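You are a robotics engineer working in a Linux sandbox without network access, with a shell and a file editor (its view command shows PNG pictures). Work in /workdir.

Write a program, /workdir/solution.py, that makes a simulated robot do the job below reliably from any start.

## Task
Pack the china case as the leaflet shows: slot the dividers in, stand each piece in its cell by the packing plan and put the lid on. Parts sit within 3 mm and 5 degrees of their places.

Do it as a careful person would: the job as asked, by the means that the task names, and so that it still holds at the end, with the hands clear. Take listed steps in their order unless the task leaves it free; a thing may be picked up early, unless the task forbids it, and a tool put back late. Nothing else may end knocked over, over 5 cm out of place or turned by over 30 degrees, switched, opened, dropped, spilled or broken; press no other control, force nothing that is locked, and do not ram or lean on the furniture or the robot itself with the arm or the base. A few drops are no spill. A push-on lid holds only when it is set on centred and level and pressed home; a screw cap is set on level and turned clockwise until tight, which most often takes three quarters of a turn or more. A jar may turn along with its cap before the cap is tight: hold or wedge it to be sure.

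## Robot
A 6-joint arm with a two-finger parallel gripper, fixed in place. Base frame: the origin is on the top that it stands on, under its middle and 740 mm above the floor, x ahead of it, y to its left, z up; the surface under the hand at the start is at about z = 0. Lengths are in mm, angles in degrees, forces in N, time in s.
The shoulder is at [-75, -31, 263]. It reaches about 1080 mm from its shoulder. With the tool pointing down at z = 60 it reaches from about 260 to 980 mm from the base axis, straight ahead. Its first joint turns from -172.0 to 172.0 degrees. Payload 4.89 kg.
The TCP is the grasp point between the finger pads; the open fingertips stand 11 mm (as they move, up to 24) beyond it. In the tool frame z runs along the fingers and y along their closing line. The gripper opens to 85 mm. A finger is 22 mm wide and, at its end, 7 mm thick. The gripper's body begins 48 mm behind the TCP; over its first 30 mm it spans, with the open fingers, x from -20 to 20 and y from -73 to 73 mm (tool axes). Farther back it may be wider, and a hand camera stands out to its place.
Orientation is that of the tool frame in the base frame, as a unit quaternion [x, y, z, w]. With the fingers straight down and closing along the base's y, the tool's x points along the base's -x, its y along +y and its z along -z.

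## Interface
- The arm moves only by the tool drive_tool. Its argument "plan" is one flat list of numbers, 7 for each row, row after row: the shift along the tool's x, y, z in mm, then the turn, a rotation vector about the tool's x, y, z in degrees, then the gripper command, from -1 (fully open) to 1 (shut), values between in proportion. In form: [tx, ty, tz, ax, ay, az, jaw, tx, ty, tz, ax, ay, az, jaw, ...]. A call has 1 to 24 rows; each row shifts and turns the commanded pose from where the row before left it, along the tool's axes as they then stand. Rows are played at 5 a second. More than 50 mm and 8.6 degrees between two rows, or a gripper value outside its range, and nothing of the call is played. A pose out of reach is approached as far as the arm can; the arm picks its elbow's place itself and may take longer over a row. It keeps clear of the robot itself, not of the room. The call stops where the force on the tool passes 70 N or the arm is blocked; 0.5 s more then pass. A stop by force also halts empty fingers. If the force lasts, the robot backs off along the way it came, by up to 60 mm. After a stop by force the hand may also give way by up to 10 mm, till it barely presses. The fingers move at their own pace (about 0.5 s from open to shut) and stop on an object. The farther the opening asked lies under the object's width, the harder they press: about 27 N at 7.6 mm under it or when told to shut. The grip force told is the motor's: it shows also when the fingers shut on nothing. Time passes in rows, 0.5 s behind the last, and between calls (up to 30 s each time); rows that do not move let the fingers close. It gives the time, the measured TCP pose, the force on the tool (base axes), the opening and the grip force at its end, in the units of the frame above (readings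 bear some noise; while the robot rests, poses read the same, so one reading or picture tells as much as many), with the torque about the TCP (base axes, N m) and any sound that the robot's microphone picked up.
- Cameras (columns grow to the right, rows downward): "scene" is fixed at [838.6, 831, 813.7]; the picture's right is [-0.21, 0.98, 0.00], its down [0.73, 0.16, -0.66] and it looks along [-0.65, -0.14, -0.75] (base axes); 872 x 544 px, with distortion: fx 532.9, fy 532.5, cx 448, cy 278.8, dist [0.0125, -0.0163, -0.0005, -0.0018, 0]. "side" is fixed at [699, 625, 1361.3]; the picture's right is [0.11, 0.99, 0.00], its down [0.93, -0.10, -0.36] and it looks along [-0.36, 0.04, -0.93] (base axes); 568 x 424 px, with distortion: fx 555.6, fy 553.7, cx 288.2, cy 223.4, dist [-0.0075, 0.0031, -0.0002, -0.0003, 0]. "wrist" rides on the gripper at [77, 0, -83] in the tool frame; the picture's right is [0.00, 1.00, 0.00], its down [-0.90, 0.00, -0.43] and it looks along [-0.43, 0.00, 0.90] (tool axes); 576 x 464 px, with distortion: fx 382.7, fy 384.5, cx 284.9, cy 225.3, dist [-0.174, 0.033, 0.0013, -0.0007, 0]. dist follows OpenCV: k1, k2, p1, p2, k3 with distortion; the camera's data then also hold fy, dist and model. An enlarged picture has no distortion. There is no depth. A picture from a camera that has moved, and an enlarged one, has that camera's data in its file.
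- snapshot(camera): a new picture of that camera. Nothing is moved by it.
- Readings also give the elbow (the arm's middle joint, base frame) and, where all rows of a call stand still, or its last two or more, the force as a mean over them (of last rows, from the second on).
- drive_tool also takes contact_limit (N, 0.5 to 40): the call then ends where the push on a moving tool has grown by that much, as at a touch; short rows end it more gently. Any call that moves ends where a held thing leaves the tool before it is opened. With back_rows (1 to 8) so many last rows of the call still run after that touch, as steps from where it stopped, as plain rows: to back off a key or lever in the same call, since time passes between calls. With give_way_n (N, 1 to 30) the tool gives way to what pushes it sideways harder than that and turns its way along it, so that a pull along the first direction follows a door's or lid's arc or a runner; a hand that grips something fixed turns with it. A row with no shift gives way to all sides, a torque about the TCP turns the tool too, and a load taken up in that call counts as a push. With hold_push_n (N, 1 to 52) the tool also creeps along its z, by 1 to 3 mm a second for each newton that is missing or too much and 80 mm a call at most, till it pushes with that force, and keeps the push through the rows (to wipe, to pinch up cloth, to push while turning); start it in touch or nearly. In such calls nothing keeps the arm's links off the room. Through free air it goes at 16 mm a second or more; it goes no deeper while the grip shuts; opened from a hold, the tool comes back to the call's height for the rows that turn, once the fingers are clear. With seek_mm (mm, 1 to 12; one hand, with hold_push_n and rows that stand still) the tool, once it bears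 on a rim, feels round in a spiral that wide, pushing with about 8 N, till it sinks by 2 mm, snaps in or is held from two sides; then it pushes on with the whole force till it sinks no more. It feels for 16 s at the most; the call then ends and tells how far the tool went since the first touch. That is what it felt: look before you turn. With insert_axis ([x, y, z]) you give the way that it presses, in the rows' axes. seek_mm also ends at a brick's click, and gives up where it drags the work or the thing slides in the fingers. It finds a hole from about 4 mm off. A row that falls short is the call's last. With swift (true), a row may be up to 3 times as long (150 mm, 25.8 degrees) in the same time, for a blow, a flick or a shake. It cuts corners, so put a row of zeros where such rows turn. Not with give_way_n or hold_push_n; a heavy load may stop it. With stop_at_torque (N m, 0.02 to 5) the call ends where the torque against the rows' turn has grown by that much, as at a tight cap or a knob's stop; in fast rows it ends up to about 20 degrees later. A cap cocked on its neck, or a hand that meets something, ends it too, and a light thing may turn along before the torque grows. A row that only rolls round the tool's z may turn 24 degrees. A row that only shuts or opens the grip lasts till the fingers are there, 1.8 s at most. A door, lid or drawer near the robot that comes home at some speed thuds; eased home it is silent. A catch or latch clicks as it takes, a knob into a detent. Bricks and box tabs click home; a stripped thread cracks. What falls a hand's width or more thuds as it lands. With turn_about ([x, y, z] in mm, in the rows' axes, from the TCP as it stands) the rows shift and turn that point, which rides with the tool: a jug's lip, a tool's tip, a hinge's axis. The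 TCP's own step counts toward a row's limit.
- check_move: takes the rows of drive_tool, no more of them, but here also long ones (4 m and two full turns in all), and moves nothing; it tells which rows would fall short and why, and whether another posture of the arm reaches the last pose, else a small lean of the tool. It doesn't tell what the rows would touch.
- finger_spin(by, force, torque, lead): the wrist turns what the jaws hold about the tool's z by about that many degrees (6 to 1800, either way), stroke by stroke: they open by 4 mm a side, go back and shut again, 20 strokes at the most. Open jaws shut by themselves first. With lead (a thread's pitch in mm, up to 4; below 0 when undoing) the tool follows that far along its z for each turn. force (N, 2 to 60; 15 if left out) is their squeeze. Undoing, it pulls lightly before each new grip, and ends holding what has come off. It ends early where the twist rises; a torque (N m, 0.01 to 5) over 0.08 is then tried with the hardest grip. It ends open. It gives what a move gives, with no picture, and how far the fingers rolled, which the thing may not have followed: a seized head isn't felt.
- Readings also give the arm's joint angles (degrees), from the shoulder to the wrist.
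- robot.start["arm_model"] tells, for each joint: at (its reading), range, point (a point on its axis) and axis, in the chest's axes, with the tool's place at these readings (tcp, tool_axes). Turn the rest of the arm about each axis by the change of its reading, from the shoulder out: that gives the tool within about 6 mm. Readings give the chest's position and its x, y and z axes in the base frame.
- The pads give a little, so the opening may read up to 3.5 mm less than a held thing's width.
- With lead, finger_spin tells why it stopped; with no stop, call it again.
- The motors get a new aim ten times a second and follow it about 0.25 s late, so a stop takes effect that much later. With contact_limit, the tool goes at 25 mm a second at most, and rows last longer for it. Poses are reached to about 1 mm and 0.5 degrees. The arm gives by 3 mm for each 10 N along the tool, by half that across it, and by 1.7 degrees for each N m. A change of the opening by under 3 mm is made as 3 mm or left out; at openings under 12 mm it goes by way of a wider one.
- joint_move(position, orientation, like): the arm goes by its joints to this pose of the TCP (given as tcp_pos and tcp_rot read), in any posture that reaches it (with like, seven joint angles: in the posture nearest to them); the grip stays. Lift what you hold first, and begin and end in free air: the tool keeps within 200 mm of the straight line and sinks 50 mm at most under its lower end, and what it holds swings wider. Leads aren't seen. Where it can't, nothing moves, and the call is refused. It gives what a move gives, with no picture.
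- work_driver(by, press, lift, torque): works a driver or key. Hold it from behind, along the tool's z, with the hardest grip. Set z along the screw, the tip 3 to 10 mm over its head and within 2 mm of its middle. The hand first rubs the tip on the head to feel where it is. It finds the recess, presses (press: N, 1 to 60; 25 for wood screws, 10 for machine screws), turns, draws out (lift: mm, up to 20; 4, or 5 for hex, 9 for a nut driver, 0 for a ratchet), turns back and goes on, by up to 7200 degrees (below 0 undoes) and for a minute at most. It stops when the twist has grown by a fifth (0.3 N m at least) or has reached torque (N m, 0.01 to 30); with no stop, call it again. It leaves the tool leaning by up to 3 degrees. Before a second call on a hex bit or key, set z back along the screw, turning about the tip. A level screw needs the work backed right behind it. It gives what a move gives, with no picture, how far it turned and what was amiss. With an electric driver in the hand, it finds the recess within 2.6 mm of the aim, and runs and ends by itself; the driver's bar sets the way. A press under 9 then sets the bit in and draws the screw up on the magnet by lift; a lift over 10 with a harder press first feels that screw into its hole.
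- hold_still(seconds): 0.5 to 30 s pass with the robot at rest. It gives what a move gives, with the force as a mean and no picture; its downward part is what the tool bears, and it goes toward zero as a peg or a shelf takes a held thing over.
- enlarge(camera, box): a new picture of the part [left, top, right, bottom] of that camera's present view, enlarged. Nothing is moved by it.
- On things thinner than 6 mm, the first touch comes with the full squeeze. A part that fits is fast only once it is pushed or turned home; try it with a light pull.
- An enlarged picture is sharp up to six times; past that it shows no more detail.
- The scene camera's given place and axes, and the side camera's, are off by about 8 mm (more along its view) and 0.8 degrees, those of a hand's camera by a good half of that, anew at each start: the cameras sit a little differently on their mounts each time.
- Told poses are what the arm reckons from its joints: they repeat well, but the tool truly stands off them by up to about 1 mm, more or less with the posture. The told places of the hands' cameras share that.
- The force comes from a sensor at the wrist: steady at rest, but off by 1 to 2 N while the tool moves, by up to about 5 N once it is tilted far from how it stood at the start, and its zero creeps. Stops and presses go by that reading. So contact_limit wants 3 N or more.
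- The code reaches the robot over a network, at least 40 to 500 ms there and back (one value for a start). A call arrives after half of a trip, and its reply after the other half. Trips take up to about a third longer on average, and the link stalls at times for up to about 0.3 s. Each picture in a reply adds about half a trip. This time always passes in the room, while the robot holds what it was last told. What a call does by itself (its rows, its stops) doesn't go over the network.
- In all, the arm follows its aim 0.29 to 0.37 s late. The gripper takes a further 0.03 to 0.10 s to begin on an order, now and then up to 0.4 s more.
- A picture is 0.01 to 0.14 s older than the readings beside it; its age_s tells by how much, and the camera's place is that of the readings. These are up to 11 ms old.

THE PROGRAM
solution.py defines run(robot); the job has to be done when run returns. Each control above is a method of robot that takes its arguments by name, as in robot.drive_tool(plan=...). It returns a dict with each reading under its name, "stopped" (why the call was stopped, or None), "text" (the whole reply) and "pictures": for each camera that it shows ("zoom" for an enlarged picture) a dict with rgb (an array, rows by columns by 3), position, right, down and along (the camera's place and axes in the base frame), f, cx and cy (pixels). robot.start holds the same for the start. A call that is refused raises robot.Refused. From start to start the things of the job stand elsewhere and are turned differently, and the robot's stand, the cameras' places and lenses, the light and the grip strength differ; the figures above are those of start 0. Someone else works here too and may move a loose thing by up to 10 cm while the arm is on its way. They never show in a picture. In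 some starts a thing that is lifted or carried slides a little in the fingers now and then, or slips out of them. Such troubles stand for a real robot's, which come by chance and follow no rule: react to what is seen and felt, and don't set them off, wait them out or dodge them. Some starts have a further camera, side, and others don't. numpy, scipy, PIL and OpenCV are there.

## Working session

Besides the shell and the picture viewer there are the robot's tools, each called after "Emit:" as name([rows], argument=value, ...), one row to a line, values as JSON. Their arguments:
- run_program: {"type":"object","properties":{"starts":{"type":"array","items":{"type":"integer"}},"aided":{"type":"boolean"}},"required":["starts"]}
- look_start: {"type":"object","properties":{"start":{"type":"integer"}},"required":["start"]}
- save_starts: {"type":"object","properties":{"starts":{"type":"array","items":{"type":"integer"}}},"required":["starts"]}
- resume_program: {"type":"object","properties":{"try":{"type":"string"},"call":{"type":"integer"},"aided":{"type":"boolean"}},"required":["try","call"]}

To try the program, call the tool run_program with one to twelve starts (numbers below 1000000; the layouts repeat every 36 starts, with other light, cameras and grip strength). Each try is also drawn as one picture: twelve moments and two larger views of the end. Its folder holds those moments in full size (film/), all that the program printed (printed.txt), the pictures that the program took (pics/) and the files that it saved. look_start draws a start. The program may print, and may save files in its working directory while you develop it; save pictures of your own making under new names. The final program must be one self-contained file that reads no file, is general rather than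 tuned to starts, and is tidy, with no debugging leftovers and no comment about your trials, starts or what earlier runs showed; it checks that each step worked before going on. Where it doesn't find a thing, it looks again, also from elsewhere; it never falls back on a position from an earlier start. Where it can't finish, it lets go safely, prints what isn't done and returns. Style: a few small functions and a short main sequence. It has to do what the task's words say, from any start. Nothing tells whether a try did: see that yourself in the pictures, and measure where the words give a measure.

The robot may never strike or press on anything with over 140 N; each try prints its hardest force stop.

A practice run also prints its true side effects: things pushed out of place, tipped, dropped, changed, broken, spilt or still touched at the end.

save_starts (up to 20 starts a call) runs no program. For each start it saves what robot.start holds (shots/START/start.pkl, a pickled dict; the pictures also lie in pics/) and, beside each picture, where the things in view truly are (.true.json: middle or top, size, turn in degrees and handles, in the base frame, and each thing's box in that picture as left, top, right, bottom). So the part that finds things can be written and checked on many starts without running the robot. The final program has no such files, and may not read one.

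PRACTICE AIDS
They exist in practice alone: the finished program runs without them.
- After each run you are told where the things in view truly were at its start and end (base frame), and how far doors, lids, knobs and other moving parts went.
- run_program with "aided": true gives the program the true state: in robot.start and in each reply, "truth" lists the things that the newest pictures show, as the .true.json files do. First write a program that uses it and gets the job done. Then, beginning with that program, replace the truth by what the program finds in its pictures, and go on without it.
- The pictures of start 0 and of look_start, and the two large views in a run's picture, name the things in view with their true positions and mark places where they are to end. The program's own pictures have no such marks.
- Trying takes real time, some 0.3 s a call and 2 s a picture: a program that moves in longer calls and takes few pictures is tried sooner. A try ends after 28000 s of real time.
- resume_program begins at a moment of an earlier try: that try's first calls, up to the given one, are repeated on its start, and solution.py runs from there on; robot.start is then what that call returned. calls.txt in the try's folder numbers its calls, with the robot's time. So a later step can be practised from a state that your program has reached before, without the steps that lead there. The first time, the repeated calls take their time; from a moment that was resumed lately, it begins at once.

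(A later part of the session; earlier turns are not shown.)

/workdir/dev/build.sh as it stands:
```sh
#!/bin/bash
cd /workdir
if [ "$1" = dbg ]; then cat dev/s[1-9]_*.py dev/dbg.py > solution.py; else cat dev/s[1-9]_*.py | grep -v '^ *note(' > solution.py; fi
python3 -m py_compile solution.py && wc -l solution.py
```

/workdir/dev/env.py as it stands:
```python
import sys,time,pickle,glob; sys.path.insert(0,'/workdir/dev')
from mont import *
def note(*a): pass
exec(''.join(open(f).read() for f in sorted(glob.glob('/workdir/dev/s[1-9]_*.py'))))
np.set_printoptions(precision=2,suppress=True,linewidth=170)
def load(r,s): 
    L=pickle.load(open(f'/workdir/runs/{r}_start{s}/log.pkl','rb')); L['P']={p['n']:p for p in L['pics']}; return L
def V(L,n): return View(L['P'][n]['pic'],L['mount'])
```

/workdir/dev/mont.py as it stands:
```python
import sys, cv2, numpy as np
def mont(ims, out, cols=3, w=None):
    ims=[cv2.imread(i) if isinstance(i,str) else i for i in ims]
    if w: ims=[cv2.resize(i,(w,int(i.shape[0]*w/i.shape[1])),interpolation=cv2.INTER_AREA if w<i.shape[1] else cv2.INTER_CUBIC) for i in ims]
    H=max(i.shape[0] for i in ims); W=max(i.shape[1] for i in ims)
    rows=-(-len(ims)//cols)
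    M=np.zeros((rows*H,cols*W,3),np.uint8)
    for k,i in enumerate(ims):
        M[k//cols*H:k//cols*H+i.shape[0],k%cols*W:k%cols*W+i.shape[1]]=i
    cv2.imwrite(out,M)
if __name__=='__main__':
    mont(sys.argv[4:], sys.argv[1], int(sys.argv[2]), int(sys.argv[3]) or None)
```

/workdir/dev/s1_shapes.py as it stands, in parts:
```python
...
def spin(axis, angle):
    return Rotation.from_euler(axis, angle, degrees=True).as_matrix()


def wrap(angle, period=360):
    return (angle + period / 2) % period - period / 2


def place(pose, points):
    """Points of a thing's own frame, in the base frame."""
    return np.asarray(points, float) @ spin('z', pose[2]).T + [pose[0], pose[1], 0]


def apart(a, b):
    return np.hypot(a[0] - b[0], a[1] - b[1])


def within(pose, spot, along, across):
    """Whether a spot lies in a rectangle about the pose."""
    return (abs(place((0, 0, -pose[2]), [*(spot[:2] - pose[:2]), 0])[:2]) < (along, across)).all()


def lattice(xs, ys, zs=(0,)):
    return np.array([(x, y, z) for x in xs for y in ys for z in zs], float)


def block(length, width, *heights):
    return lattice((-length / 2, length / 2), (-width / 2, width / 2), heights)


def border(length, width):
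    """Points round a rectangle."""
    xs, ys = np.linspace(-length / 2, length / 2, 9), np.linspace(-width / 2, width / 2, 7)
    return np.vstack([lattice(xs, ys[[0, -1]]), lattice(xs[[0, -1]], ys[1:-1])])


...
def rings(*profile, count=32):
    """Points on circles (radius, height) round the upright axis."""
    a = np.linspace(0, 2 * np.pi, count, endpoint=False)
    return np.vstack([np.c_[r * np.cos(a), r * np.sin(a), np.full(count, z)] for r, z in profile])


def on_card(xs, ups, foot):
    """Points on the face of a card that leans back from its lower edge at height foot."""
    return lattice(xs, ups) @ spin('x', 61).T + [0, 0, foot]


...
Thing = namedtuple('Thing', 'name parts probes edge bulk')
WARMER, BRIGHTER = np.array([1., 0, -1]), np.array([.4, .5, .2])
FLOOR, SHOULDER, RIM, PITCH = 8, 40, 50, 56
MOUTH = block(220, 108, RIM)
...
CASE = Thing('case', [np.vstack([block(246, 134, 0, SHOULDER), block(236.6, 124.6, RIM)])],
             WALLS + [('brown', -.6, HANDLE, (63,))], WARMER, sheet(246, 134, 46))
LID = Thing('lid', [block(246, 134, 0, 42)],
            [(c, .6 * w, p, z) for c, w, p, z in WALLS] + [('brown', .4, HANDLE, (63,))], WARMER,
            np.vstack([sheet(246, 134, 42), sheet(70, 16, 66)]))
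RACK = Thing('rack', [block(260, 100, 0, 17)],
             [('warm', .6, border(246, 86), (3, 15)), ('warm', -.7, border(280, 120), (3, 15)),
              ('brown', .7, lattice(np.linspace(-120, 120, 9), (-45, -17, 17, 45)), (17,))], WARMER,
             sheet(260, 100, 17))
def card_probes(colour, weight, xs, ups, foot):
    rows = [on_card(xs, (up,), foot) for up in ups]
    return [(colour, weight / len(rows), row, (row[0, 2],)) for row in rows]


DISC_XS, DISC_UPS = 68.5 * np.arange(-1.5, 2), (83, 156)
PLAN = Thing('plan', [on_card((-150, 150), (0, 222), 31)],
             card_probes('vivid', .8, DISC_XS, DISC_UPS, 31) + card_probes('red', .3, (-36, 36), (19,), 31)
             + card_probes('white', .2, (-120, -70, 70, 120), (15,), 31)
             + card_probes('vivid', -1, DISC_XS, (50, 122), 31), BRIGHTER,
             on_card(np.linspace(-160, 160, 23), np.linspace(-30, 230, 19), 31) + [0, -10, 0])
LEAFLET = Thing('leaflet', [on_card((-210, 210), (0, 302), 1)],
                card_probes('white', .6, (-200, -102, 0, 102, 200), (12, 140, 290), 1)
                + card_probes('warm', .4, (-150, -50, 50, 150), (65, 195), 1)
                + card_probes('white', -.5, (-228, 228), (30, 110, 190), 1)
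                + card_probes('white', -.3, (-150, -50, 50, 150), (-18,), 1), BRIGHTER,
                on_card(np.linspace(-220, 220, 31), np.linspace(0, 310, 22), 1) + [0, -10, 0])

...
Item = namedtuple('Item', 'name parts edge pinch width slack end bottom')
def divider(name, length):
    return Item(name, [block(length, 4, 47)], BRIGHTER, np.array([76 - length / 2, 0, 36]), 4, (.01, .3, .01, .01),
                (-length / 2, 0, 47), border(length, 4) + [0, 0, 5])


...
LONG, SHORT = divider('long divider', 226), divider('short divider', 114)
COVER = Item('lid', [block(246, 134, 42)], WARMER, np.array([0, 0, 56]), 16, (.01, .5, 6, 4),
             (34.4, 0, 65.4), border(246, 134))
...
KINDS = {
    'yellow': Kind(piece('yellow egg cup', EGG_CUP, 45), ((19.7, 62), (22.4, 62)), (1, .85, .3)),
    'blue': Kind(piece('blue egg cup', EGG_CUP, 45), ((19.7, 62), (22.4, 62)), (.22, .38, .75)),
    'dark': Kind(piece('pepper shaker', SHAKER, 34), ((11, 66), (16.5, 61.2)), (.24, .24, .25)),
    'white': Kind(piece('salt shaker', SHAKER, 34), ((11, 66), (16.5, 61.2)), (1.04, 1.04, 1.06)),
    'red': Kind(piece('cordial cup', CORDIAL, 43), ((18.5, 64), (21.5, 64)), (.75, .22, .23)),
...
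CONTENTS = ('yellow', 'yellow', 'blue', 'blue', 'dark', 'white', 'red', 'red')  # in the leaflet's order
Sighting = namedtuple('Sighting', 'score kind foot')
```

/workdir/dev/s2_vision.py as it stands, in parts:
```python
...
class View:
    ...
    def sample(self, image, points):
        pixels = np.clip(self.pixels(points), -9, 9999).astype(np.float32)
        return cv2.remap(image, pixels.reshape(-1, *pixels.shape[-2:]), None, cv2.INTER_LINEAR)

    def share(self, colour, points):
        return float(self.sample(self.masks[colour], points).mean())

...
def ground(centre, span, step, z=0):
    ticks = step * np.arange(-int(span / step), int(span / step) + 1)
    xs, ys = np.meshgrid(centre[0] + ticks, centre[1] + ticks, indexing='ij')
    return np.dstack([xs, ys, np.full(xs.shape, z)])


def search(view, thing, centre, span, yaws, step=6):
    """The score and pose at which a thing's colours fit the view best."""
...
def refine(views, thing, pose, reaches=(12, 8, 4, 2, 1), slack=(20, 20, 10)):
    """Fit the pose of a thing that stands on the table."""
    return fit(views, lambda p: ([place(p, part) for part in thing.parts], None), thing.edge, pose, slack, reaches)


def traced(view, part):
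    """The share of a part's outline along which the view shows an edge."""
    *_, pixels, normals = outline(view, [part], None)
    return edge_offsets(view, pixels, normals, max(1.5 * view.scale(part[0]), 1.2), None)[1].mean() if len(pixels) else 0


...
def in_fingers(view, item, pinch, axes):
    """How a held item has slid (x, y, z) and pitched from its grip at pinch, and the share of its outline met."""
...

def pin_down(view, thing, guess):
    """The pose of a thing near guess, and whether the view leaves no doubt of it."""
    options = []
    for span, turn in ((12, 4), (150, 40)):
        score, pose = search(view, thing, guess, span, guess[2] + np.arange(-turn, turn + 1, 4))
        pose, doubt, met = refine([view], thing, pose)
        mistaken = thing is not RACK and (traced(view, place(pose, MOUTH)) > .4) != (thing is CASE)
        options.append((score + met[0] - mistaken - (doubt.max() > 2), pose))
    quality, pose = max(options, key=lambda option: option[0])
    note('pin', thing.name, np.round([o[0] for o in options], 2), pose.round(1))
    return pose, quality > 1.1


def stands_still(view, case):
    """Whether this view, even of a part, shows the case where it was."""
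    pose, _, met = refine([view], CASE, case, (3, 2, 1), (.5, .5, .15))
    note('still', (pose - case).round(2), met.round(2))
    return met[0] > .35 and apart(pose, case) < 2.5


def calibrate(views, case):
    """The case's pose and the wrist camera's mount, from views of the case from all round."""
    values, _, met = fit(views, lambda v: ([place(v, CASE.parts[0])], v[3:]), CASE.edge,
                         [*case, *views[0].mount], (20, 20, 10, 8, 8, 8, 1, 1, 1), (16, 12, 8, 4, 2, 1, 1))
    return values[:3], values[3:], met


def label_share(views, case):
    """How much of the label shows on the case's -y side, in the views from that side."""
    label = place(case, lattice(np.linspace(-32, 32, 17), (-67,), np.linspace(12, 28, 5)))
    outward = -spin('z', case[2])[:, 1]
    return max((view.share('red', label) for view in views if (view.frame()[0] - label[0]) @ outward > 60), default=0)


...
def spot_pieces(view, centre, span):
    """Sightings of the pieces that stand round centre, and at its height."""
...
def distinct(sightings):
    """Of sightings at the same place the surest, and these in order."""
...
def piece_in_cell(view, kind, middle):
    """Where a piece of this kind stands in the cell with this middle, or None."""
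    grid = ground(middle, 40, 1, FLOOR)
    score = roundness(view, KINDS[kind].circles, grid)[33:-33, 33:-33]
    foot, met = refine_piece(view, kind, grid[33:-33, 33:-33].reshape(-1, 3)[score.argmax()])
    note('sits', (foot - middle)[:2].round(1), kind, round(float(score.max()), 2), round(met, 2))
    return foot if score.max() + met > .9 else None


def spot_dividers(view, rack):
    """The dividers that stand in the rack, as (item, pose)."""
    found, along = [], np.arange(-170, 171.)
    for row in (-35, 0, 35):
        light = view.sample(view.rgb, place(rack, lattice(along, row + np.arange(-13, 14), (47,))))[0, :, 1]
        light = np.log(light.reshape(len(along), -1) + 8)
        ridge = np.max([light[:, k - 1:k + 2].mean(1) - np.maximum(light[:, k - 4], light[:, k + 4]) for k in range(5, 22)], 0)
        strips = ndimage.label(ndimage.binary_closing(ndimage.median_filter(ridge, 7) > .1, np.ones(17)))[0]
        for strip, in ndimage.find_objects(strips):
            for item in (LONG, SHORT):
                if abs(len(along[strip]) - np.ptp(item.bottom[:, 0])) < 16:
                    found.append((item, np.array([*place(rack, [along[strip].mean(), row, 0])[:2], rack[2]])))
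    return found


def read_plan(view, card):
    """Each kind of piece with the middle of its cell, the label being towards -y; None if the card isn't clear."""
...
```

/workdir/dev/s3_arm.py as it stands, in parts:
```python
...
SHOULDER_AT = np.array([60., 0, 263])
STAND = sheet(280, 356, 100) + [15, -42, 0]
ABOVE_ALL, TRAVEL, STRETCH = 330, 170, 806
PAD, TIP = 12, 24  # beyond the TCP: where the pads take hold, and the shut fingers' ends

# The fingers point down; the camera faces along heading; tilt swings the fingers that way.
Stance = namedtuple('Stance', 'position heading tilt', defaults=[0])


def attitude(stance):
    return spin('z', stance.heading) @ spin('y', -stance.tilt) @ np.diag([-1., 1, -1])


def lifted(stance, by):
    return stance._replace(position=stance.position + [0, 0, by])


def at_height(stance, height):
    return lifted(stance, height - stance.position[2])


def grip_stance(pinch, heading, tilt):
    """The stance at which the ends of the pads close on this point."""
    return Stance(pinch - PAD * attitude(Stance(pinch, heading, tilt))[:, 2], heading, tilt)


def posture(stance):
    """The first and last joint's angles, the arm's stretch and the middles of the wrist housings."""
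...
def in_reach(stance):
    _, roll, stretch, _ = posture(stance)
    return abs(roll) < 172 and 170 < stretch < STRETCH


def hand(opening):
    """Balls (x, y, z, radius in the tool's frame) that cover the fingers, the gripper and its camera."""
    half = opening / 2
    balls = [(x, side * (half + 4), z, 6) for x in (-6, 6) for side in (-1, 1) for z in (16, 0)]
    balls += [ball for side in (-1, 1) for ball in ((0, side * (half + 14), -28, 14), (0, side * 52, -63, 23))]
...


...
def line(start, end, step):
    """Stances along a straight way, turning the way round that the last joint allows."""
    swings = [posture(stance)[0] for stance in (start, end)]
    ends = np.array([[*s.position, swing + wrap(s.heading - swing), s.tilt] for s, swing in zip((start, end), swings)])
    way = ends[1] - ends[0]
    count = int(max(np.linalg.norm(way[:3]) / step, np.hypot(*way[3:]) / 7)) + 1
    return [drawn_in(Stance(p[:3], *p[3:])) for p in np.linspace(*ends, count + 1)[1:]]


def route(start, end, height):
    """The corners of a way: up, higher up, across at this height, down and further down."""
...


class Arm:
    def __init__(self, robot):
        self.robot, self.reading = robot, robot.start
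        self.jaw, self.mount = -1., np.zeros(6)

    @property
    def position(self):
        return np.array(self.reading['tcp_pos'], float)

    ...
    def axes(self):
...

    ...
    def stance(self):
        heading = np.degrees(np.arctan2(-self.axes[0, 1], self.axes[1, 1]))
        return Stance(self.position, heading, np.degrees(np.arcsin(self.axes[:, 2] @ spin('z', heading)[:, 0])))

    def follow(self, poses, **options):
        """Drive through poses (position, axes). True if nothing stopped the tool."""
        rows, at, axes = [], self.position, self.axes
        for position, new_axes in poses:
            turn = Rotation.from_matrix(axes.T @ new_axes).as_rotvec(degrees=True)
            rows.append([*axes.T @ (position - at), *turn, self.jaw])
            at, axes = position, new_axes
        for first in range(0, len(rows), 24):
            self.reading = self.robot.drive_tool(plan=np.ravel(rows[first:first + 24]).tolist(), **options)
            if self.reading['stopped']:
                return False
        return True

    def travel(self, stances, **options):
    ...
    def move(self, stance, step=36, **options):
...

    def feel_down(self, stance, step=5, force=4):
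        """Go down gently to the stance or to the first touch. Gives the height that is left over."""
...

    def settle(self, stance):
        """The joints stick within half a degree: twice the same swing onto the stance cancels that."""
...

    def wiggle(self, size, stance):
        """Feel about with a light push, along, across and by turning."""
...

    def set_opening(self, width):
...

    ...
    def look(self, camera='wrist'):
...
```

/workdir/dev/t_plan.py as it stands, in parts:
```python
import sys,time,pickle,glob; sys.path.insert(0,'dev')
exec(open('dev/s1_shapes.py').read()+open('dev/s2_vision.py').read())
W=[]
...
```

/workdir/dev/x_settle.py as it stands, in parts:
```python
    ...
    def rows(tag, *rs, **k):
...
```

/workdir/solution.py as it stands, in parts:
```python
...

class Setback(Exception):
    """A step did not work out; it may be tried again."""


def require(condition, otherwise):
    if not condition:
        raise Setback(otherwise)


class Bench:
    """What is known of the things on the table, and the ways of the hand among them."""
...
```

```bash
cd /workdir; python3 - <<'E'
p='dev/s1_shapes.py'; s=open(p).read()
s=s.replace('''DISC_XS, DISC_UPS =''','''def card_bulk(width, length):
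    """Points on a card and on the wall that may be behind it."""
    return np.vstack([on_card(np.arange(-width / 2 - 10, width / 2 + 20, 15), np.arange(0, length + 20, 15), 0) - [0, 12, 0],
                      lattice(np.arange(-450, 451, 30), (length / 2 + 40,), np.arange(0, 700, 30))])


DISC_XS, DISC_UPS =''').replace("for row in rows]\n\n\ndef card_bulk","for row in rows]\n\n\ndef card_bulk")
s=s.replace('''             + card_probes('vivid', -1, DISC_XS, (50, 122), 31), BRIGHTER,
             on_card(np.linspace(-160, 160, 23), np.linspace(-30, 230, 19), 31) + [0, -10, 0])''','''             + card_probes('vivid', -1, DISC_XS, (50, 122), 31), BRIGHTER, card_bulk(300, 257) - [0, 15, 0])''')
s=s.replace('''                + card_probes('white', -.3, (-150, -50, 50, 150), (-18,), 1), BRIGHTER,
                on_card(np.linspace(-220, 220, 31), np.linspace(0, 310, 22), 1) + [0, -10, 0])''','''                + card_probes('white', -.3, (-150, -50, 50, 150), (-18,), 1), BRIGHTER, card_bulk(420, 302))''')
s=s.replace('''    return Item(name, [block(length, 4, 47)], BRIGHTER, np.array([76 - length / 2, 0, 36]), 4, (.01, .3, .01, .01),
                (-length / 2, 0, 47), border(length, 4) + [0, 0, 5])''','''    pinch = 76 - length / 2  # its rear end is then under the camera; it sags a little about the pads
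    return Item(name, [block(length, 4, 47)], BRIGHTER, np.array([pinch, 0, 36]), 4, (.01, .3, .01, .01),
                (-length / 2 - .02 * pinch, 0, 47), border(length, 4) + [0, 0, 5])''')
s=s.replace('''Sighting = namedtuple('Sighting', 'score kind foot')
''','''Sighting = namedtuple('Sighting', 'score kind foot')

SLOPE = 3.5  # of a piece's axis when it lies on its side


def on_its_side(kind):
    """A fallen piece with its top towards +x, as a thing to find and as an item to take."""
    item = KINDS[kind].item
    *parts, pinch = (part @ spin('y', 90 - SLOPE).T + [-32, 0, 19] for part in (*item.parts, item.pinch))
    parts = parts[:1:-1] if kind in ('dark', 'white') else parts[1:]
    body = lattice((-24, -14, -4) if kind in ('dark', 'white') else (2, 12, 22), (-12, 0, 12))
    probes = [(kind, .6, body, (24,)), ('table', .5, border(92, 70), (20,)), ('table', -.5, lattice(range(-28, 29, 8), (0,)), (24,))]
    return (Thing('fallen ' + item.name, parts, probes, None, None),
            item._replace(pinch=pinch + [1, 0, 0], width=item.width + 1, bottom=pinch + border(120, 44) - [0, 0, 22]))


def lying_flat(item, notches):
    """A fallen divider with its upper edge towards +y, as a thing to find and as an item to take."""
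    length = np.ptp(item.bottom[:, 0])
    probes = [('warm', .6, border(length - 12, 30), (4,)), ('table', .4, border(length + 16, 58), (2,)),
              ('warm', -.2, notches, (4,))]
    return (Thing('fallen ' + item.name, [block(length, 42, 0, 4)], probes, WARMER, None),
            item._replace(pinch=np.array([0, 0, 10]), width=42, bottom=border(length, 42)))


FALLEN = {LONG.name: lying_flat(LONG, lattice((-PITCH, 0, PITCH), (7, 12, 17))),
          SHORT.name: lying_flat(SHORT, lattice((0,), (-7, -12, -17))), **{kind: on_its_side(kind) for kind in KINDS}}
''')
open(p,'w').write(s)

p='dev/s2_vision.py'; s=open(p).read()
a=s.index('def pin_down('); b=s.index('def stands_still(')
s=s[:a]+'''def pin_down(view, thing, guess):
    """The pose of a thing near guess, and whether the view leaves no doubt of it."""
    starts = [search(view, thing, guess, span, guess[2] + np.arange(-turn, turn + 1, 4))[1] for span, turn in ((12, 4), (150, 40))]
    options = []
    for start in (*starts, starts[1] + [0, 0, 180]):
        pose, doubt, met = refine([view], thing, start)
        colours = sum(weight * view.share(colour, place(pose, points) + [0, 0, heights[-1]])
                      for colour, weight, points, heights in thing.probes)
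        mistaken = (thing is CASE or thing is LID) and (traced(view, place(pose, MOUTH)) > .4) != (thing is CASE)
        options.append((colours + met[0] - mistaken - (doubt.max() > 2), pose))
    quality, pose = max(options, key=lambda option: option[0])
    note('pin', thing.name, np.round([o[0] for o in options], 2), pose.round(1))
    return pose, quality > 1.1


'''+s[b:]
open(p,'w').write(s)

p='dev/s3_arm.py'; s=open(p).read()
s=s.replace('''# The fingers point down; the camera faces along heading; tilt swings the fingers that way.
Stance = namedtuple('Stance', 'position heading tilt', defaults=[0])


def attitude(stance):
    return spin('z', stance.heading) @ spin('y', -stance.tilt) @ np.diag([-1., 1, -1])
''','''# The fingers point down; the camera faces along heading; tilt swings the fingers that way, lean to its left.
Stance = namedtuple('Stance', 'position heading tilt lean', defaults=[0, 0])
DOWNWARD = np.diag([-1., 1, -1])


def attitude(stance):
    return spin('ZYX', (stance.heading, -stance.tilt, stance.lean)) @ DOWNWARD
''')
s=s.replace('''def grip_stance(pinch, heading, tilt):
    """The stance at which the ends of the pads close on this point."""
    return Stance(pinch - PAD * attitude(Stance(pinch, heading, tilt))[:, 2], heading, tilt)
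''','''def grip_stance(pinch, *angles):
    """The stance at which the pads close on this point."""
    return Stance(pinch - PAD * attitude(Stance(pinch, *angles))[:, 2], *angles)
''')
s=s.replace("swing + wrap(s.heading - swing), s.tilt] for","swing + wrap(s.heading - swing), s.tilt, s.lean] for")
s=s.replace("np.hypot(*way[3:]) / 7)","abs(way[3:]).sum() / 7.5)")
s=s.replace('''        heading = np.degrees(np.arctan2(-self.axes[0, 1], self.axes[1, 1]))
        return Stance(self.position, heading, np.degrees(np.arcsin(self.axes[:, 2] @ spin('z', heading)[:, 0])))
''','''        return Stance(self.position, *Rotation.from_matrix(self.axes @ DOWNWARD).as_euler('ZYX', degrees=True) * [1, -1, 1])
''')
s=s.replace('''            self.reading = self.robot.drive_tool(plan=np.ravel(rows[first:first + 24]).tolist(), **options)
''','''            try:
                self.reading = self.robot.drive_tool(plan=np.ravel(rows[first:first + 24]).tolist(), **options)
            except self.robot.Refused as refusal:
                raise Setback(f'a move was refused: {refusal}')
''')
s=s.replace('''class Arm:''','''class Setback(Exception):
    """A step did not work out; it may be tried again."""


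def require(condition, otherwise):
    if not condition:
        raise Setback(otherwise)


class Arm:''')
open(p,'w').write(s)
E
cat > dev/s4_bench.py <<'E'


# ---------------------------------------------------------------- the table

class Bench:
    """What is known of the things on the table, and the ways of the hand among them."""

    def __init__(self, robot):
        self.arm = Arm(robot)
        self.poses, self.plan, self.loose = {}, [], []
        self.fitted, self.packed = set(), set()  # the dividers and lid that are in place; the cells that are filled
        self.held = None  # the item in the fingers and the stance at which it was taken
        self.cameras = [camera for camera in ('scene', 'side') if camera in robot.start['pictures']]
        eye, along = (np.array(robot.start['pictures']['scene'][key]) for key in ('position', 'along'))
        self.middle = (eye - along * eye[2] / along[2]) * [1, 1, 0]

    @property
    def case(self):
        return self.poses[CASE.name]

    def cell_floor(self, cell):
        return place(self.case, [*cell, FLOOR])

    def obstacles(self):
        points = [place(self.poses[thing.name], thing.bulk) for thing in (CASE, LID, RACK, PLAN, LEAFLET)
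                  if thing.name in self.poses and not (thing is LID and self.held and self.held[0] is COVER)]
        feet = [sighting.foot for sighting in self.loose] + [self.cell_floor(cell) for cell in self.packed]
        return cKDTree(np.vstack([STAND, *points, *(rings((22, 62), (22, 40), (22, 20), count=20) + foot for foot in feet)]))

    def room(self, stances, opening, obstacles):
        """The least gap between hand, wrist or load and the obstacles, or between the hand's body and the table."""
        balls = hand(opening)
        if self.held:
            item, taken = self.held
            load = (item.bottom - item.pinch) @ attitude(taken._replace(heading=0)) + [0, 0, PAD]
            balls = np.vstack([np.c_[load, np.full(len(load), 3)], balls])
        middles = np.array([np.vstack([s.position + balls[:, :3] @ attitude(s).T, posture(s)[3]]) for s in stances])
        radii = np.r_[balls[:, 3], 50, 50, 50]
        return min((obstacles.query(middles)[0] - radii).min(), (middles[..., 2] - radii)[:, radii > 10].min() - 5)

    def choose(self, stances, opening, wanted=12):
        """The first stance that is in reach and has the room wanted, else the roomiest."""
        obstacles, best = self.obstacles(), (-8, None)
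        for stance in stances:
            if in_reach(stance) and in_reach(at_height(stance, max(TRAVEL, stance.position[2]))):
                room = self.room([stance], opening, obstacles)
                if room >= wanted:
                    return stance
                best = max(best, (room, stance), key=lambda option: option[0])
        note('WARN tight', best)
        require(best[1], 'the hand cannot get there')
        return best[1]

    def go(self, stance):
        """Travel there, as low as the things on the way allow."""
        arm, obstacles = self.arm, self.obstacles()
        ways = [route(arm.stance, stance, height) for height in (TRAVEL, 220, 275, ABOVE_ALL)]
        aloft = [[s for a, b in zip(way[1:4], way[2:5]) for s in line(a, b, 20)] for way in ways]
        rooms = [min(self.room(stances, arm.reading['opening'], obstacles), 12) for stances in aloft]
        note('go' if max(rooms) > 8 else 'WARN go', np.round(rooms))
        corners = ways[np.argmax(rooms)]
        for last, corner in zip(corners, corners[1:]):
            if np.linalg.norm(corner.position - last.position) + abs(wrap(np.subtract(corner[1:], last[1:]))).max() > 2:
                require(arm.move(corner), 'the arm was stopped on its way, or lost its load')

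    def look_at(self, spot, height, heading):
        """A view from above, facing along heading or the opposite way as nearly as can be."""
        heading += 180 * (abs(wrap(heading - self.arm.stance.heading)) > 90)
        turns = (0, 180, 30, -30, 150, -150, 60, -60, 90, -90)
        self.go(self.choose((Stance(place((*spot[:2], heading + turn), [-short, 0, height]), heading + turn)
                             for short in (0, 50, 100, 150, 220, 300) for turn in turns), 85))
        return self.arm.look()

    def tour(self):
        """Views of the whole table from the hand, beginning near it and keeping in front of the cards."""
        bearing = np.degrees(np.arctan2(self.middle[1], self.middle[0] - SHOULDER_AT[0]))
        stops = [Stance(place((*SHOULDER_AT[:2], bearing + turn), [out, 0, ABOVE_ALL]), bearing + turn + facing)
                 for turn in (-33, -11, 11, 33) for out, facing in ((480, 0), (790, 0), (420, 140))]
        hub, obstacles = Stance(self.middle + [0, 0, ABOVE_ALL], bearing), self.obstacles()
        stops = [stop for stop in stops if self.room(line(hub, stop, 20), 85, obstacles) > 20]
        self.arm.set_opening(85)
        while stops:
            stops.sort(key=lambda stop: -apart(stop.position, self.arm.position))
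            self.go(stops.pop())
            yield self.arm.look()

    def all_views(self):
        return chain(map(self.arm.look, self.cameras), self.tour())

    def glimpse(self, view, thing):
        """How well a thing's colours fit the view, and roughly where."""
        return search(view, thing, self.middle, 620, range(0, 180 if thing is CASE or thing is LID else 360, 5))

    def guesses(self, thing):
        if thing.name in self.poses:
            yield self.poses[thing.name]
        for view in self.all_views():
            score, pose = self.glimpse(view, thing)
            note('guess', thing.name, round(score, 2), pose.round())
            if score > .4:
                yield pose

    def find(self, thing, height=220):
        """Go and look at a thing: where it was, else where the fixed cameras or a tour show it."""
        self.arm.set_opening(85)
        for guess in self.guesses(thing):
            for _ in range(2):
                view = self.look_at(guess, height, guess[2] + 90)
                pose, sure = pin_down(view, thing, guess)
                if apart(pose, guess) < 25:
                    break
                guess = pose
            if sure:
                before = self.poses.get(thing.name, pose)[2]
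                self.poses[thing.name] = np.array([*pose[:2], before + wrap(pose[2] - before, 180)])
                return view
        raise Setback(f'the {thing.name} is not to be seen')

    def find_fallen(self, name):
        """The pose of a fallen divider or piece, and the item that it makes as it lies."""
        thing, item = FALLEN[name]
        self.find(thing, TRAVEL)
        return self.poses.pop(thing.name), item

    def note_pieces(self, view):
        """Add the pieces that this view shows standing on the table, or in a cell that isn't packed yet."""
        for seen in spot_pieces(view, self.middle, 620):
            if within(self.case, seen.foot, 130, 75):
                if any(apart(seen.foot, self.cell_floor(cell)) < 28 for cell in self.packed):
                    continue
                seen = next(iter(spot_pieces(view, seen.foot + [0, 0, FLOOR], 40)), seen)
            self.loose = distinct(self.loose + [seen])

    def claim_piece(self, kind):
        """Where a loose piece of this kind stands, or None; it is struck off the list."""
        views = self.tour()
        while not any(seen.kind == kind for seen in self.loose):
            view = next(views, None)
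            if view is None:
                return None
            self.note_pieces(view)
        return self.loose.pop([seen.kind for seen in self.loose].index(kind)).foot

    def bare_spots(self):
        """Places where the table is bare, those at an easy distance from the shoulder first."""
        view, grid = self.arm.look('scene'), ground(self.middle, 400, 10)
        bare = cv2.blur(view.sample(view.masks['table'], grid), (11, 11))
        spots = grid[::3, ::3][bare[::3, ::3] > .97]
        spots = spots[self.obstacles().query(spots + [0, 0, 30])[0] > 55]
        return sorted(spots, key=lambda spot: abs(apart(spot, SHOULDER_AT) - 600) + apart(spot, self.middle) / 2)
E
cat > dev/s5_hands.py <<'E'


# ---------------------------------------------------------------- handling

TILTS = (0, -10, -20, 10, -30, 20, -38, -45)
UP = np.array([0, 0, 1])


def grips(item, foot, headings):
    """Stances at which an upright item can be taken; the hand tilts only for want of reach or room."""
    return (grip_stance(place((*foot[:2], heading), item.pinch + [0, 0, foot[2]]), heading, tilt)
            for tilt in TILTS for heading in headings)


def approach(bench, stances, opening):
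    """Open the fingers and bring them over the first stance that will do."""
    stance = bench.choose(stances, opening, 3)
    note('approach', stance.position.round(), np.round(stance[1:]))
    bench.arm.set_opening(opening)
    bench.go(lifted(stance, 50))
    return stance


def take(bench, item, stance, lift=None, side=UP):
    """Come round an item from that side, grip it and lift it."""
    arm = bench.arm
    arm.move(stance._replace(position=stance.position + 45 * side))
    arm.feel_down(stance)
    require((arm.position - stance.position) @ side < 2.5, f'something is in the way at the {item.name}')
    require(arm.grip() and -4.5 < arm.reading['opening'] - item.width < 1.7, f'the fingers missed the {item.name}')
    bench.held = item, stance
    note('gripped', item.name)
    require(arm.move(lifted(stance, lift or TRAVEL - stance.position[2]), step=20), f'the {item.name} slipped out of the fingers')


def carry(bench, spot, turns):
    """Bring the held item to the case and look how it lies in the fingers. Gives the stance that seats it at spot."""
    arm, (item, taken) = bench.arm, bench.held

    def seat(heading, slid=np.zeros(4)):
        pinch = item.pinch - spin('y', -slid[3]) @ slid[:3] + [0, 0, spot[2]]
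        return grip_stance(place((*place(bench.case, spot)[:2], heading), pinch), heading, taken.tilt + slid[3])

    headings = sorted(bench.case[2] + np.array(turns), key=lambda heading: abs(wrap(heading - taken.heading)))
    heading = bench.choose((at_height(seat(h), TRAVEL) for h in headings if abs(posture(seat(h))[1]) < 155), item.width).heading
    lens = attitude(Stance(None, 0, taken.tilt)) @ [77, 0, -83]
    ahead = lens[0] + (TRAVEL + lens[2] - RIM) * np.tan(np.radians(25 + taken.tilt))
    bench.go(bench.choose((Stance(place((*bench.case[:2], heading), [-ahead * part, 0, TRAVEL + up]), heading, taken.tilt)
                           for part in (1, .6, 0) for up in (0, 50)), item.width))
    view = arm.look()
    require(item is COVER or stands_still(view, bench.case), 'the case has moved')
    level = arm.axes @ attitude(Stance(None, 0, taken.tilt)).T
    slid, met = in_fingers(view, item, arm.position + PAD * arm.axes[:, 2], level)
    note('slid', item.name, slid.round(1), round(met, 2), taken.tilt)
    require(item.end or met > .55, f'the {item.name} does not sit right in the fingers')
    slid[3] *= abs(slid[3]) > 4.5 or item is COVER  # a round outline tells a small pitch badly
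    bench.go(at_height(seat(heading, slid), TRAVEL))
    return seat(heading, slid)


def insert(bench, seat, depth, spare):
    """Lower the held item into a snug seat this deep, feeling for the way in if it lands on the rim."""
    arm, over = bench.arm, lifted(seat, depth + 12)
    if arm.feel_down(over) > 2.5:
        return False
    arm.settle(over)
    left = arm.feel_down(lifted(seat, -2), step=2, force=3) - 2
    for size in (1, 1.6, 2.4):
        if left < spare or arm.reading['opening'] < 1.5:
            break
        arm.wiggle(size, seat)
        left = arm.feel_down(at_height(arm.stance, seat.position[2] - 2), step=2, force=3) - 2
        note('wiggled', size, round(left, 1))
    note('seated', round(left, 1))
    return left < spare


def let_go(bench, spread=10):
    arm = bench.arm
    arm.set_opening(arm.reading['opening'] + spread)
    bench.held = None
    if arm.position[2] < TRAVEL:
        arm.move(at_height(arm.stance, TRAVEL), step=20)


def set_down(bench, seat):
    """Lower the held item until it stands at seat, and leave it there."""
    arm, name = bench.arm, bench.held[0].name
    if arm.position[2] > seat.position[2] + 10:
        require(arm.feel_down(lifted(seat, 7)) < 2.5, f'something is in the way of the {name}')
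    left = arm.feel_down(lifted(seat, -7), step=1.5, force=3) - 7
    note('placed', round(left, 1))
    require(arm.reading['stopped'], f'the {name} finds no floor')
    let_go(bench)


def press(bench, point, heading):
    """Press on a point with the shut fingers. Gives how much too high it stays."""
    arm, aim = bench.arm, Stance(point + [0, 0, TIP], heading)
    arm.set_opening(0)
    aim = bench.choose((aim, aim._replace(heading=heading + 180)), 0, -5)
    bench.go(lifted(aim, 45))
    arm.feel_down(lifted(aim, 6), force=8)
    left = arm.feel_down(lifted(aim, -4), step=1, force=10) - 4
    arm.move(at_height(aim, TRAVEL), step=20)
    note('pressed', round(left, 1))
    return left


def put_back(bench):
    """Return what is still held to where it was taken, and open the hand."""
    arm = bench.arm
    if bench.held and arm.grip():
        item, taken = bench.held
        arm.move(at_height(arm.stance, TRAVEL), step=10)
        bench.go(at_height(taken, TRAVEL))
        if item is LONG or item is SHORT:
            insert(bench, taken, 12, 3)
        arm.feel_down(lifted(taken, -3), step=3, force=6)
    let_go(bench, 14)
    arm.set_opening(85)


# ---------------------------------------------------------------- what has fallen

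RIGHTING = ((0, -50), (0, -43), (180, 35), (0, -58), (180, 24))  # turn and tilt of grips that can stand a piece up
OVERHANG, LEAN = 44, 63


def stand_up(bench, kind):
    """Stand a fallen piece on a bare spot and give that spot. One that lies badly is first laid down better."""
    def side_grips(pose, choices):
        return (grip_stance(place(pose, item.pinch), pose[2] + turn, *angles) for turn, *angles in choices)

    others = [(turn, tilt, lean) for lean in (0, 12, -12) for tilt in (*TILTS, 35) for turn in (0, 180)]
    for _ in range(3):
        pose, item = bench.find_fallen(kind)
        spots = bench.bare_spots()
        grip = approach(bench, side_grips(pose, (*RIGHTING, *others)), item.width + 14)
        take(bench, item, grip)
        turn, headings = round(grip.heading - pose[2]), grip.heading + np.array(sorted(range(-180, 180, 20), key=abs))
        if (turn, grip.tilt) in RIGHTING and not grip.lean:
            tilt = grip.tilt + (SLOPE - 90 if turn else 90 - SLOPE)
            seats = (grip_stance(spot + [0, 0, 58], heading, tilt) for spot in spots for heading in headings)
        else:
            obstacles, tilt = bench.obstacles(), None
            handy = ((*spot[:2], heading) for spot in spots for heading in headings
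                     for later in side_grips((*spot[:2], heading), RIGHTING[:1])
                     if abs(posture(later)[1]) < 140 and in_reach(later) and bench.room([later], 60, obstacles) > 12)
            seats = (next(side_grips(laid, [(turn, *grip[2:])])) for laid in handy)
        seat = bench.choose(seats, item.width + 10, 8)
        bench.go(at_height(seat, TRAVEL))
        set_down(bench, seat)
        if tilt is not None:
            return (seat.position + PAD * attitude(seat)[:, 2]) * [1, 1, 0]
    raise Setback(f'the {item.name} cannot be stood up')


def rests_on_lid(lid, length):
    """Poses of a flat divider that juts out over the lid's side, each with a grip on the faces of that end."""
    for turn, half, offset in ((90, 67, 85), (270, 67, 85), (0, 123, 42), (180, 123, 42)):
        for aside in (offset, -offset):
            for lean in (LEAN, -LEAN):
                frame = lid + [0, 0, turn]
                pinch = place(frame, [13 - OVERHANG - half, aside - 6.6 * np.sign(lean), 61])
                middle = place(frame, [length / 2 - OVERHANG - half, aside, 0])
                yield np.array([*middle[:2], frame[2] + 180 * (lean > 0)]), grip_stance(pinch, frame[2], 0, lean)


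def rack_again(bench, item, row):
    """Stand a fallen divider in the rack. It is laid on the lid first, so that a finger gets under its end."""
    def edge_grip(pose, turn, height=0):
        return grip_stance(place(pose, flat.pinch + [0, 0, height]), pose[2] + turn)

    arm, rack, length = bench.arm, bench.poses[RACK.name], np.ptp(item.bottom[:, 0])
    bench.find(LID)
    pose, flat = bench.find_fallen(item.name)
    edges = approach(bench, (edge_grip(pose, turn) for turn in (0, 180)), flat.width + 11)
    rests = [(edge_grip(rest, edges.heading - pose[2], 42), faces) for rest, faces in rests_on_lid(bench.poses[LID.name], length)]
    chosen = bench.choose((faces for rest, faces in rests if in_reach(rest)), 52, 6)
    rest = next(rest for rest, faces in rests if faces is chosen)
    take(bench, flat, edges)
    bench.go(at_height(rest, TRAVEL))
    set_down(bench, rest)
    back, by_its_end = -attitude(chosen)[:, 2], item._replace(pinch=np.array([13 - length / 2, 0, 40]))
    arm.set_opening(52)
    bench.go(chosen._replace(position=chosen.position + 45 * back))
    take(bench, by_its_end, chosen, side=back)
    seat = bench.choose(grips(by_its_end, place(rack, [0, row, 0]), (rack[2], rack[2] + 180)), item.width, -20)
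    bench.held = by_its_end, seat
    bench.go(at_height(seat, TRAVEL))
    insert(bench, seat, 16, 5)
    let_go(bench)
E
rm dev/s5_job.py; cat > dev/s6_job.py <<'E'


# ---------------------------------------------------------------- the job

DIAGONALS = (45, 135, 225, 315)


def survey(bench):
    """Find the things, the side of the case that bears the label, and how the wrist camera truly sits."""
    arm = bench.arm
    arm.move(at_height(arm.stance, ABOVE_ALL))
    fixed = [arm.look(camera) for camera in bench.cameras]
    for thing in (PLAN, LEAFLET, LID, RACK, CASE):
        score, pose = max((bench.glimpse(view, thing) for view in fixed), key=lambda found: found[0])
        note('glimpse', thing.name, round(score, 2), pose.round())
        if score > .45:
            bench.poses[thing.name] = pose
    bench.find(CASE, ABOVE_ALL)
    case, views = bench.case, []
    above = Stance(np.array([*case[:2], ABOVE_ALL]), 0)
    for turn in range(-150, 151, 60):
        bench.go(above._replace(heading=posture(above)[0] + turn))
        views.append(arm.look())
    for side, back, height in ((90, 115, 200), (90, -10, 170), (-90, -10, 170), (-90, 115, 200)):
        bench.go(bench.choose((Stance(place(case + [0, 0, side + turn], [-back, 0, height + up]), case[2] + side + turn)
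                               for up in (0, 50, 100) for turn in (0, 15, -15, 30, -30)), 85))
        views.append(arm.look())
    case, mount, met = calibrate(views, case)
    note('calibrate', case.round(2), mount.round(2), met.round(2))
    require(met.min() > .45, 'the case did not stay in its place')
    arm.mount[:] = mount
    labels = [label_share(views, case + [0, 0, turn]) for turn in (0, 180)]
    note('labels', np.round(labels, 2))
    require(max(labels) > max(.1, 3 * min(labels)), 'the label on the case is not to be seen')
    bench.poses[CASE.name] = case + [0, 0, 180 * np.argmax(labels)]
    for view in views[:6]:
        bench.note_pieces(view)
    note('pieces', ' '.join('%s(%.0f,%.0f)' % (s.kind, *s.foot[:2]) for s in bench.loose))


def study_plan(bench):
    plans = (read_plan(view, bench.glimpse(view, PLAN)[1]) for view in bench.all_views())
    bench.plan = next(filter(None, plans), None)
    require(bench.plan, 'the packing plan cannot be read')


def take_divider(bench, item):
    for _ in range(3):
        view = bench.find(RACK)
        racked = spot_dividers(view, bench.poses[RACK.name])
        found = sorted((pose for seen, _, pose in racked if seen is item), key=lambda pose: apart(pose, SHOULDER_AT))
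        if found:
            pose = refine([view], item, found[0], (5, 3, 2, 1), (3, 3, 1))[0]
            return take(bench, item, approach(bench, grips(item, [*pose[:2], 0], (pose[2], pose[2] + 180)), item.width + 16))
        rack_again(bench, item, min(ROWS, key=[row for _, row, _ in racked].count))
    raise Setback(f'the {item.name} does not stay in the rack')


def press_home(bench, item, point, heading):
    """Press a part that was put in place; if the fingers meet nothing there, it isn't fitted."""
    left = press(bench, place(bench.case, point), bench.case[2] + heading)
    if left < -2.5:
        bench.fitted.discard((item.name, *point))
    require(abs(left) < 1.8, f'the {item.name} is not home')


def slot_divider(bench, item, along):
    point, turn = ((16, 0, RIM), 0) if item is LONG else ((along, 16, RIM), 90)
    bench.find(CASE)
    if (item.name, *point) not in bench.fitted:
        take_divider(bench, item)
        seat = carry(bench, [along, 0, FLOOR - 5], (turn, turn + 180))
        require(insert(bench, seat, RIM - FLOOR, 14), f'the {item.name} does not go into its slots')
        let_go(bench)
        bench.fitted.add((item.name, *point))
    press_home(bench, item, point, turn)


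def bring_piece(bench, kind, cell):
    arm, item = bench.arm, KINDS[kind].item
    foot = bench.claim_piece(kind)
    if foot is None:
        foot = stand_up(bench, kind)
    headings = arm.stance.heading + np.array(sorted(range(-180, 180, 8), key=abs))
    stance = approach(bench, grips(item, foot, headings), item.width + (11 if foot[2] else 16))
    found = [seen.foot for seen in spot_pieces(arm.look(), foot, 45) if seen.kind == kind and apart(seen.foot, foot) < 20]
    require(found, f'the {item.name} is no longer there')
    take(bench, item, grip_stance(found[0] + item.pinch, *stance[1:]))
    set_down(bench, carry(bench, [*cell, FLOOR], DIAGONALS))


def centre_piece(bench, item, foot, cell):
    """Ease a piece over to the middle of its cell."""
    stance = approach(bench, grips(item, foot, bench.case[2] + np.array(DIAGONALS)), item.width + 10)
    take(bench, item, stance, lift=5)
    seat = stance._replace(position=stance.position + bench.cell_floor(cell) - foot)
    bench.arm.move(lifted(seat, 5))
    set_down(bench, seat)


def pack_piece(bench, number):
    """Look into the piece's cell, and do what is wanting, until it stands in the middle."""
    kind, cell = bench.plan[number]
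    for allowed in (1.7, 1.7, 2, 2.3, 2.6):
        foot = piece_in_cell(bench.find(CASE), kind, bench.cell_floor(cell))
        bench.packed.discard(cell)
        if foot is None:
            bring_piece(bench, kind, cell)
        elif apart(foot, bench.cell_floor(cell)) > allowed:
            centre_piece(bench, KINDS[kind].item, foot, cell)
        else:
            bench.loose = [seen for seen in bench.loose if apart(seen.foot, foot) > 28]
            return bench.packed.add(cell)
    raise Setback(f'the {KINDS[kind].item.name} does not stay in the middle of its cell')


def close_lid(bench):
    point = (0, 0, SHOULDER + 66)
    if (COVER.name, *point) not in bench.fitted:
        view = bench.find(CASE)
        feet = [(piece_in_cell(view, kind, bench.cell_floor(cell)), bench.cell_floor(cell)) for kind, cell in bench.plan]
        for number, (foot, middle) in enumerate(feet):
            if foot is None or apart(foot, middle) > 2.3:
                pack_piece(bench, number)
        bench.find(LID)
        pose = bench.poses[LID.name]
        take(bench, COVER, approach(bench, grips(COVER, [*pose[:2], 0], (pose[2], pose[2] + 180)), COVER.width + 20))
        require(insert(bench, carry(bench, [0, 0, SHOULDER], (0, 180)), RIM - SHOULDER, 3), 'the lid does not go on')
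        let_go(bench, 20)
        del bench.poses[LID.name]
        bench.fitted.add((COVER.name, *point))
    press_home(bench, COVER, point, 0)


def persist(bench, step, *details):
    """Do a step. After a setback: free the hand, look round there and try again. Gives the last setback, if any."""
    setback = None
    for _ in range(7):
        try:
            if setback:
                put_back(bench)
                if bench.plan:
                    bench.note_pieces(bench.look_at(bench.arm.position, 280, bench.arm.stance.heading))
            return step(bench, *details)
        except Setback as error:
            note('SETBACK', error)
            setback = error
    return setback


def withdraw(bench):
    """End with the hand open, empty and clear."""
    arm = bench.arm
    try:
        put_back(bench)
    except Setback:
        arm.feel_down(at_height(arm.stance, TIP), step=3, force=6)
        let_go(bench)
    arm.move(at_height(arm.stance, ABOVE_ALL))


def run(robot):
    bench = Bench(robot)
    steps = [('finding the things', survey), ('reading the plan', study_plan), (LONG.name, slot_divider, LONG, 0),
             *((SHORT.name, slot_divider, SHORT, along) for along in (-PITCH, 0, PITCH)),
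             *((KINDS[kind].item.name, pack_piece, number) for number, kind in enumerate(CONTENTS)),
             (COVER.name, close_lid)]
    for done, (_, *step) in enumerate(steps):
        setback = persist(bench, *step)
        if setback:
            print(f'Stopped, as {setback}. Not done: {", ".join(name for name, *_ in steps[done:])}.')
            break
    withdraw(bench)
E
python3 - <<'E'
p='/workdir/dev/s2_vision.py'; s=open(p).read()
s=s.replace('as (item, pose)."""','as (item, row, pose)."""').replace("for row in (-35, 0, 35):","for row in ROWS:").replace("found.append((item, np.array([*place(rack","found.append((item, row, np.array([*place(rack")
open(p,'w').write(s)
p='/workdir/dev/s1_shapes.py'; s=open(p).read()
s=s.replace("RACK = Thing('rack'","ROWS = (-35, 35, 0)  # the rack's grooves\nRACK = Thing('rack'")
open(p,'w').write(s)
E
dev/build.sh dbg
cat > /tmp/a.py <<'E'
exec(open('/workdir/dev/env.py').read())
import re
# empty vs filled cell scores, and pin qualities
res={0:[],1:[]}; Q={}
def note(*a):
    global last; last=a
for s in (3,4,5,6,7,8,9,10):
    L=load('015',s); T=open(f'/workdir/runs/015_start{s}/log.txt').read().split('\n')
    pins=[(int(T[i-1].split()[0]),l) for i,l in enumerate(T) if l.startswith('# pin')]
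    for n,l in pins[1:]:
        name=l.split()[2]; pose=np.array(re.findall(r'\[(.*?)\]',l)[1].split(),float); v=V(L,n)
        th={'case':CASE,'rack':RACK,'lid':LID}[name]
        p,ok=pin_down(v,th,pose); Q.setdefault(name,[]).append(max(last[2]))
        if name=='case' and n>120:
            for u in (-84,-28,28,84):
                for w in (-28,28):
                    mid=place(p,[u,w,8]); full=any(t['name'].split()[-1] in('cup','shaker') and apart(t['centre'],mid)<10 for t in L['P'][n]['truth'])
                    sc=[]
                    for k in ('yellow','dark','red'): piece_in_cell(v,k,mid); sc.append(last[3]+last[4])
                    res[full].append(max(sc))
for k in res: print(k,len(res[k]),np.percentile(res[k],[0,5,50,95,100]))
for k in Q: print(k,np.percentile(Q[k],[0,10,50,100]))
L=load('015',9); print(spot_dividers(V(L,147),L['poses']['rack'])[0][1:])
L=load('015',11)
for n in (48,50,58):
    v=V(L,n); sc,g=search(v,FALLEN['long divider'][0],[500,100],400,range(0,360,5)); print(n,sc,g,pin_down(v,FALLEN['long divider'][0],g),last[2])
E
time python3 /tmp/a.py
```

```text
1247 solution.py
0 160 [0.39 0.43 0.55 0.76 1.04]
1 112 [1.56 1.68 1.82 1.89 1.95]
case [1.44 1.58 1.93 2.  ]
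rack [1.2  1.36 2.11 2.29]
lid [1.48 1.57 1.73 2.  ]
(0, array([476.74, 114.85, 123.19]))
48 0.5837499499320984 [680 -26 310] (array([682.82, -26.52, 313.77]), np.False_) [0.83 0.83 0.81]
50 0.6749076247215271 [500 160 145] (array([496.79, 161.45, 147.32]), np.True_) [1.9 1.9 1.7]
58 0.6715534329414368 [494 160 150] (array([496.56, 162.09, 147.27]), np.True_) [1.9 1.9 1.7]
real	0m24.435s
user	0m21.936s
sys	0m0.622s
```

```bash
cd /workdir; sed -i 's/if score.max() + met > .9 else None/if score.max() + met > 1.25 else None/' dev/s2_vision.py; grep -h "pin rack" runs/015_*/log.txt | awk '{print $4}' | sort | head -4 | tr '\n' ' '; grep -l "pin rack \[1\.[0-5]" runs/015_*/log.txt; cat > /tmp/a.py <<'E'
exec(open('/workdir/dev/env.py').read())
S=pickle.load(open('/workdir/dev/scenes.pkl','rb')); print(type(S), list(S)[:3] if isinstance(S,dict) else S[0].keys() if isinstance(S[0],dict) else S[0][:2])
x=S[0]; print(type(x), list(x)[:20] if isinstance(x,dict) else len(x)); print(str(x)[:500])
E
python3 /tmp/a.py
```

```text
[1.08 [1.2 [1.2 [1.21 runs/015_start10/log.txt
runs/015_start11/log.txt
runs/015_start3/log.txt
runs/015_start4/log.txt
runs/015_start6/log.txt
runs/015_start7/log.txt
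runs/015_start8/log.txt
runs/015_start9/log.txt
<class 'dict'> [0, 1, 2]
<class 'tuple'> 3
({'position': array([838.6, 831. , 813.7]), 'right': array([-0.21,  0.98,  0.  ]), 'down': array([ 0.73,  0.16, -0.66]), 'along': array([-0.65, -0.14, -0.75]), 'f': 532.9, 'cx': 448.0, 'cy': 278.8, 'fy': 532.5, 'dist': array([ 0.01, -0.02, -0.  , -0.  ,  0.  ]), 'model': 'radial', 'age_s': 0.015, 'rgb': array([[[  0,   0,   0],
        [139, 147, 157],
        [136, 144, 154],
        ...,
        [165, 163, 155],
        [165, 162, 155],
        [165, 162, 155]],

       [[  0,   0,   0],
     
```

```bash
cd /workdir; grep -H -B1 "pin rack \[1\.[0-5]" runs/015_*/log.txt | cut -c10-110 | paste - - | awk '{$1=$1};1' | sed 's/log.txt//g; s/pic wrist//' | head -12; cat > /tmp/a.py <<'E'
exec(open('/workdir/dev/env.py').read())
S=pickle.load(open('/workdir/dev/scenes.pkl','rb')); print(list(S)); x=S[0]; print(type(x[1]),type(x[2])); print(str(x[2])[:300])
E
python3 /tmp/a.py
```

```text
start10/-67  start10/:# pin rack [1.21 0.77] [458.3 139.5 133.5]
start11/-34 
start11/:# pin rack [1.22 1.31] [421.7 104.5 143. ]
start3/-96  start3/:# pin rack [1.52 1.52] [521.9 121.4 128.3]
start4/-35 
start4/:# pin rack [1.2 0.8] [ 472.1 -154.1 96.7]
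start6/-101  start6/:# pin rack [1.49 1.49] [481.4 156.8 127.6]
start6/-136 
start6/:# pin rack [1.46 1.46] [481.8 156.8 127.9]
start7/-68  start7/:# pin rack [1.2 0.83] [459.2 128.7 139.4]
start7/-102 
start7/:# pin rack [1.25 0.87] [459.5 128.8 139.4]
[0, 1, 2, 3, 4, 5, 6, 7, 8, 9, 10, 11, 12, 13, 14, 15, 16, 17, 18, 19, 20, 21, 22, 23, 24, 25, 36, 37, 38, 39, 40, 41, 42, 43, 44, 45, 46, 47, 48, 49, 50, 51, 52, 53, 54, 55, 56, 57, 58, 59, 60, 61, 72, 73, 76, 78, 84, 88, 94, 95, 108, 109, 112, 124, 130, 133]
<class 'numpy.ndarray'> <class 'list'>
[{'name': 'china case', 'centre': [216.0, 609.0, 25.0], 'size': [246.0, 134.0, 50.0], 'yaw': 21.0, 'tilt': 0, 'foot_top_z': [0.0, 50.0], 'box': [365, 244, 449, 366]}, {'name': 'long divider', 'centre': [-112.0, 492.0, 26.0], 'size': [226.0, 4.0, 42.0], 'yaw': 47.0, 'tilt': 0, 'foot_top_z': [5.0, 47.
```

```bash
cd /workdir; python3 - <<'E'
exec(open('/workdir/dev/env.py').read())
ims=[]
for s,n in ((10,67),(4,35),(7,68)):
    L=load('015',s); v=V(L,n); im=L['P'][n]['pic']['rgb'][...,::-1].copy()
    m=np.dstack([v.masks['table'],v.masks['warm'],v.masks['brown']])*200; m[...,2]+=v.masks['red']*255; m[...,0]+=v.masks['red']*255
    ims+=[im[:300],m.clip(0,255).astype(np.uint8)[:300]]
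mont(ims[::2]+ims[1::2],'/workdir/v/a.png',3,480)
E
```

```text
(no output)
```

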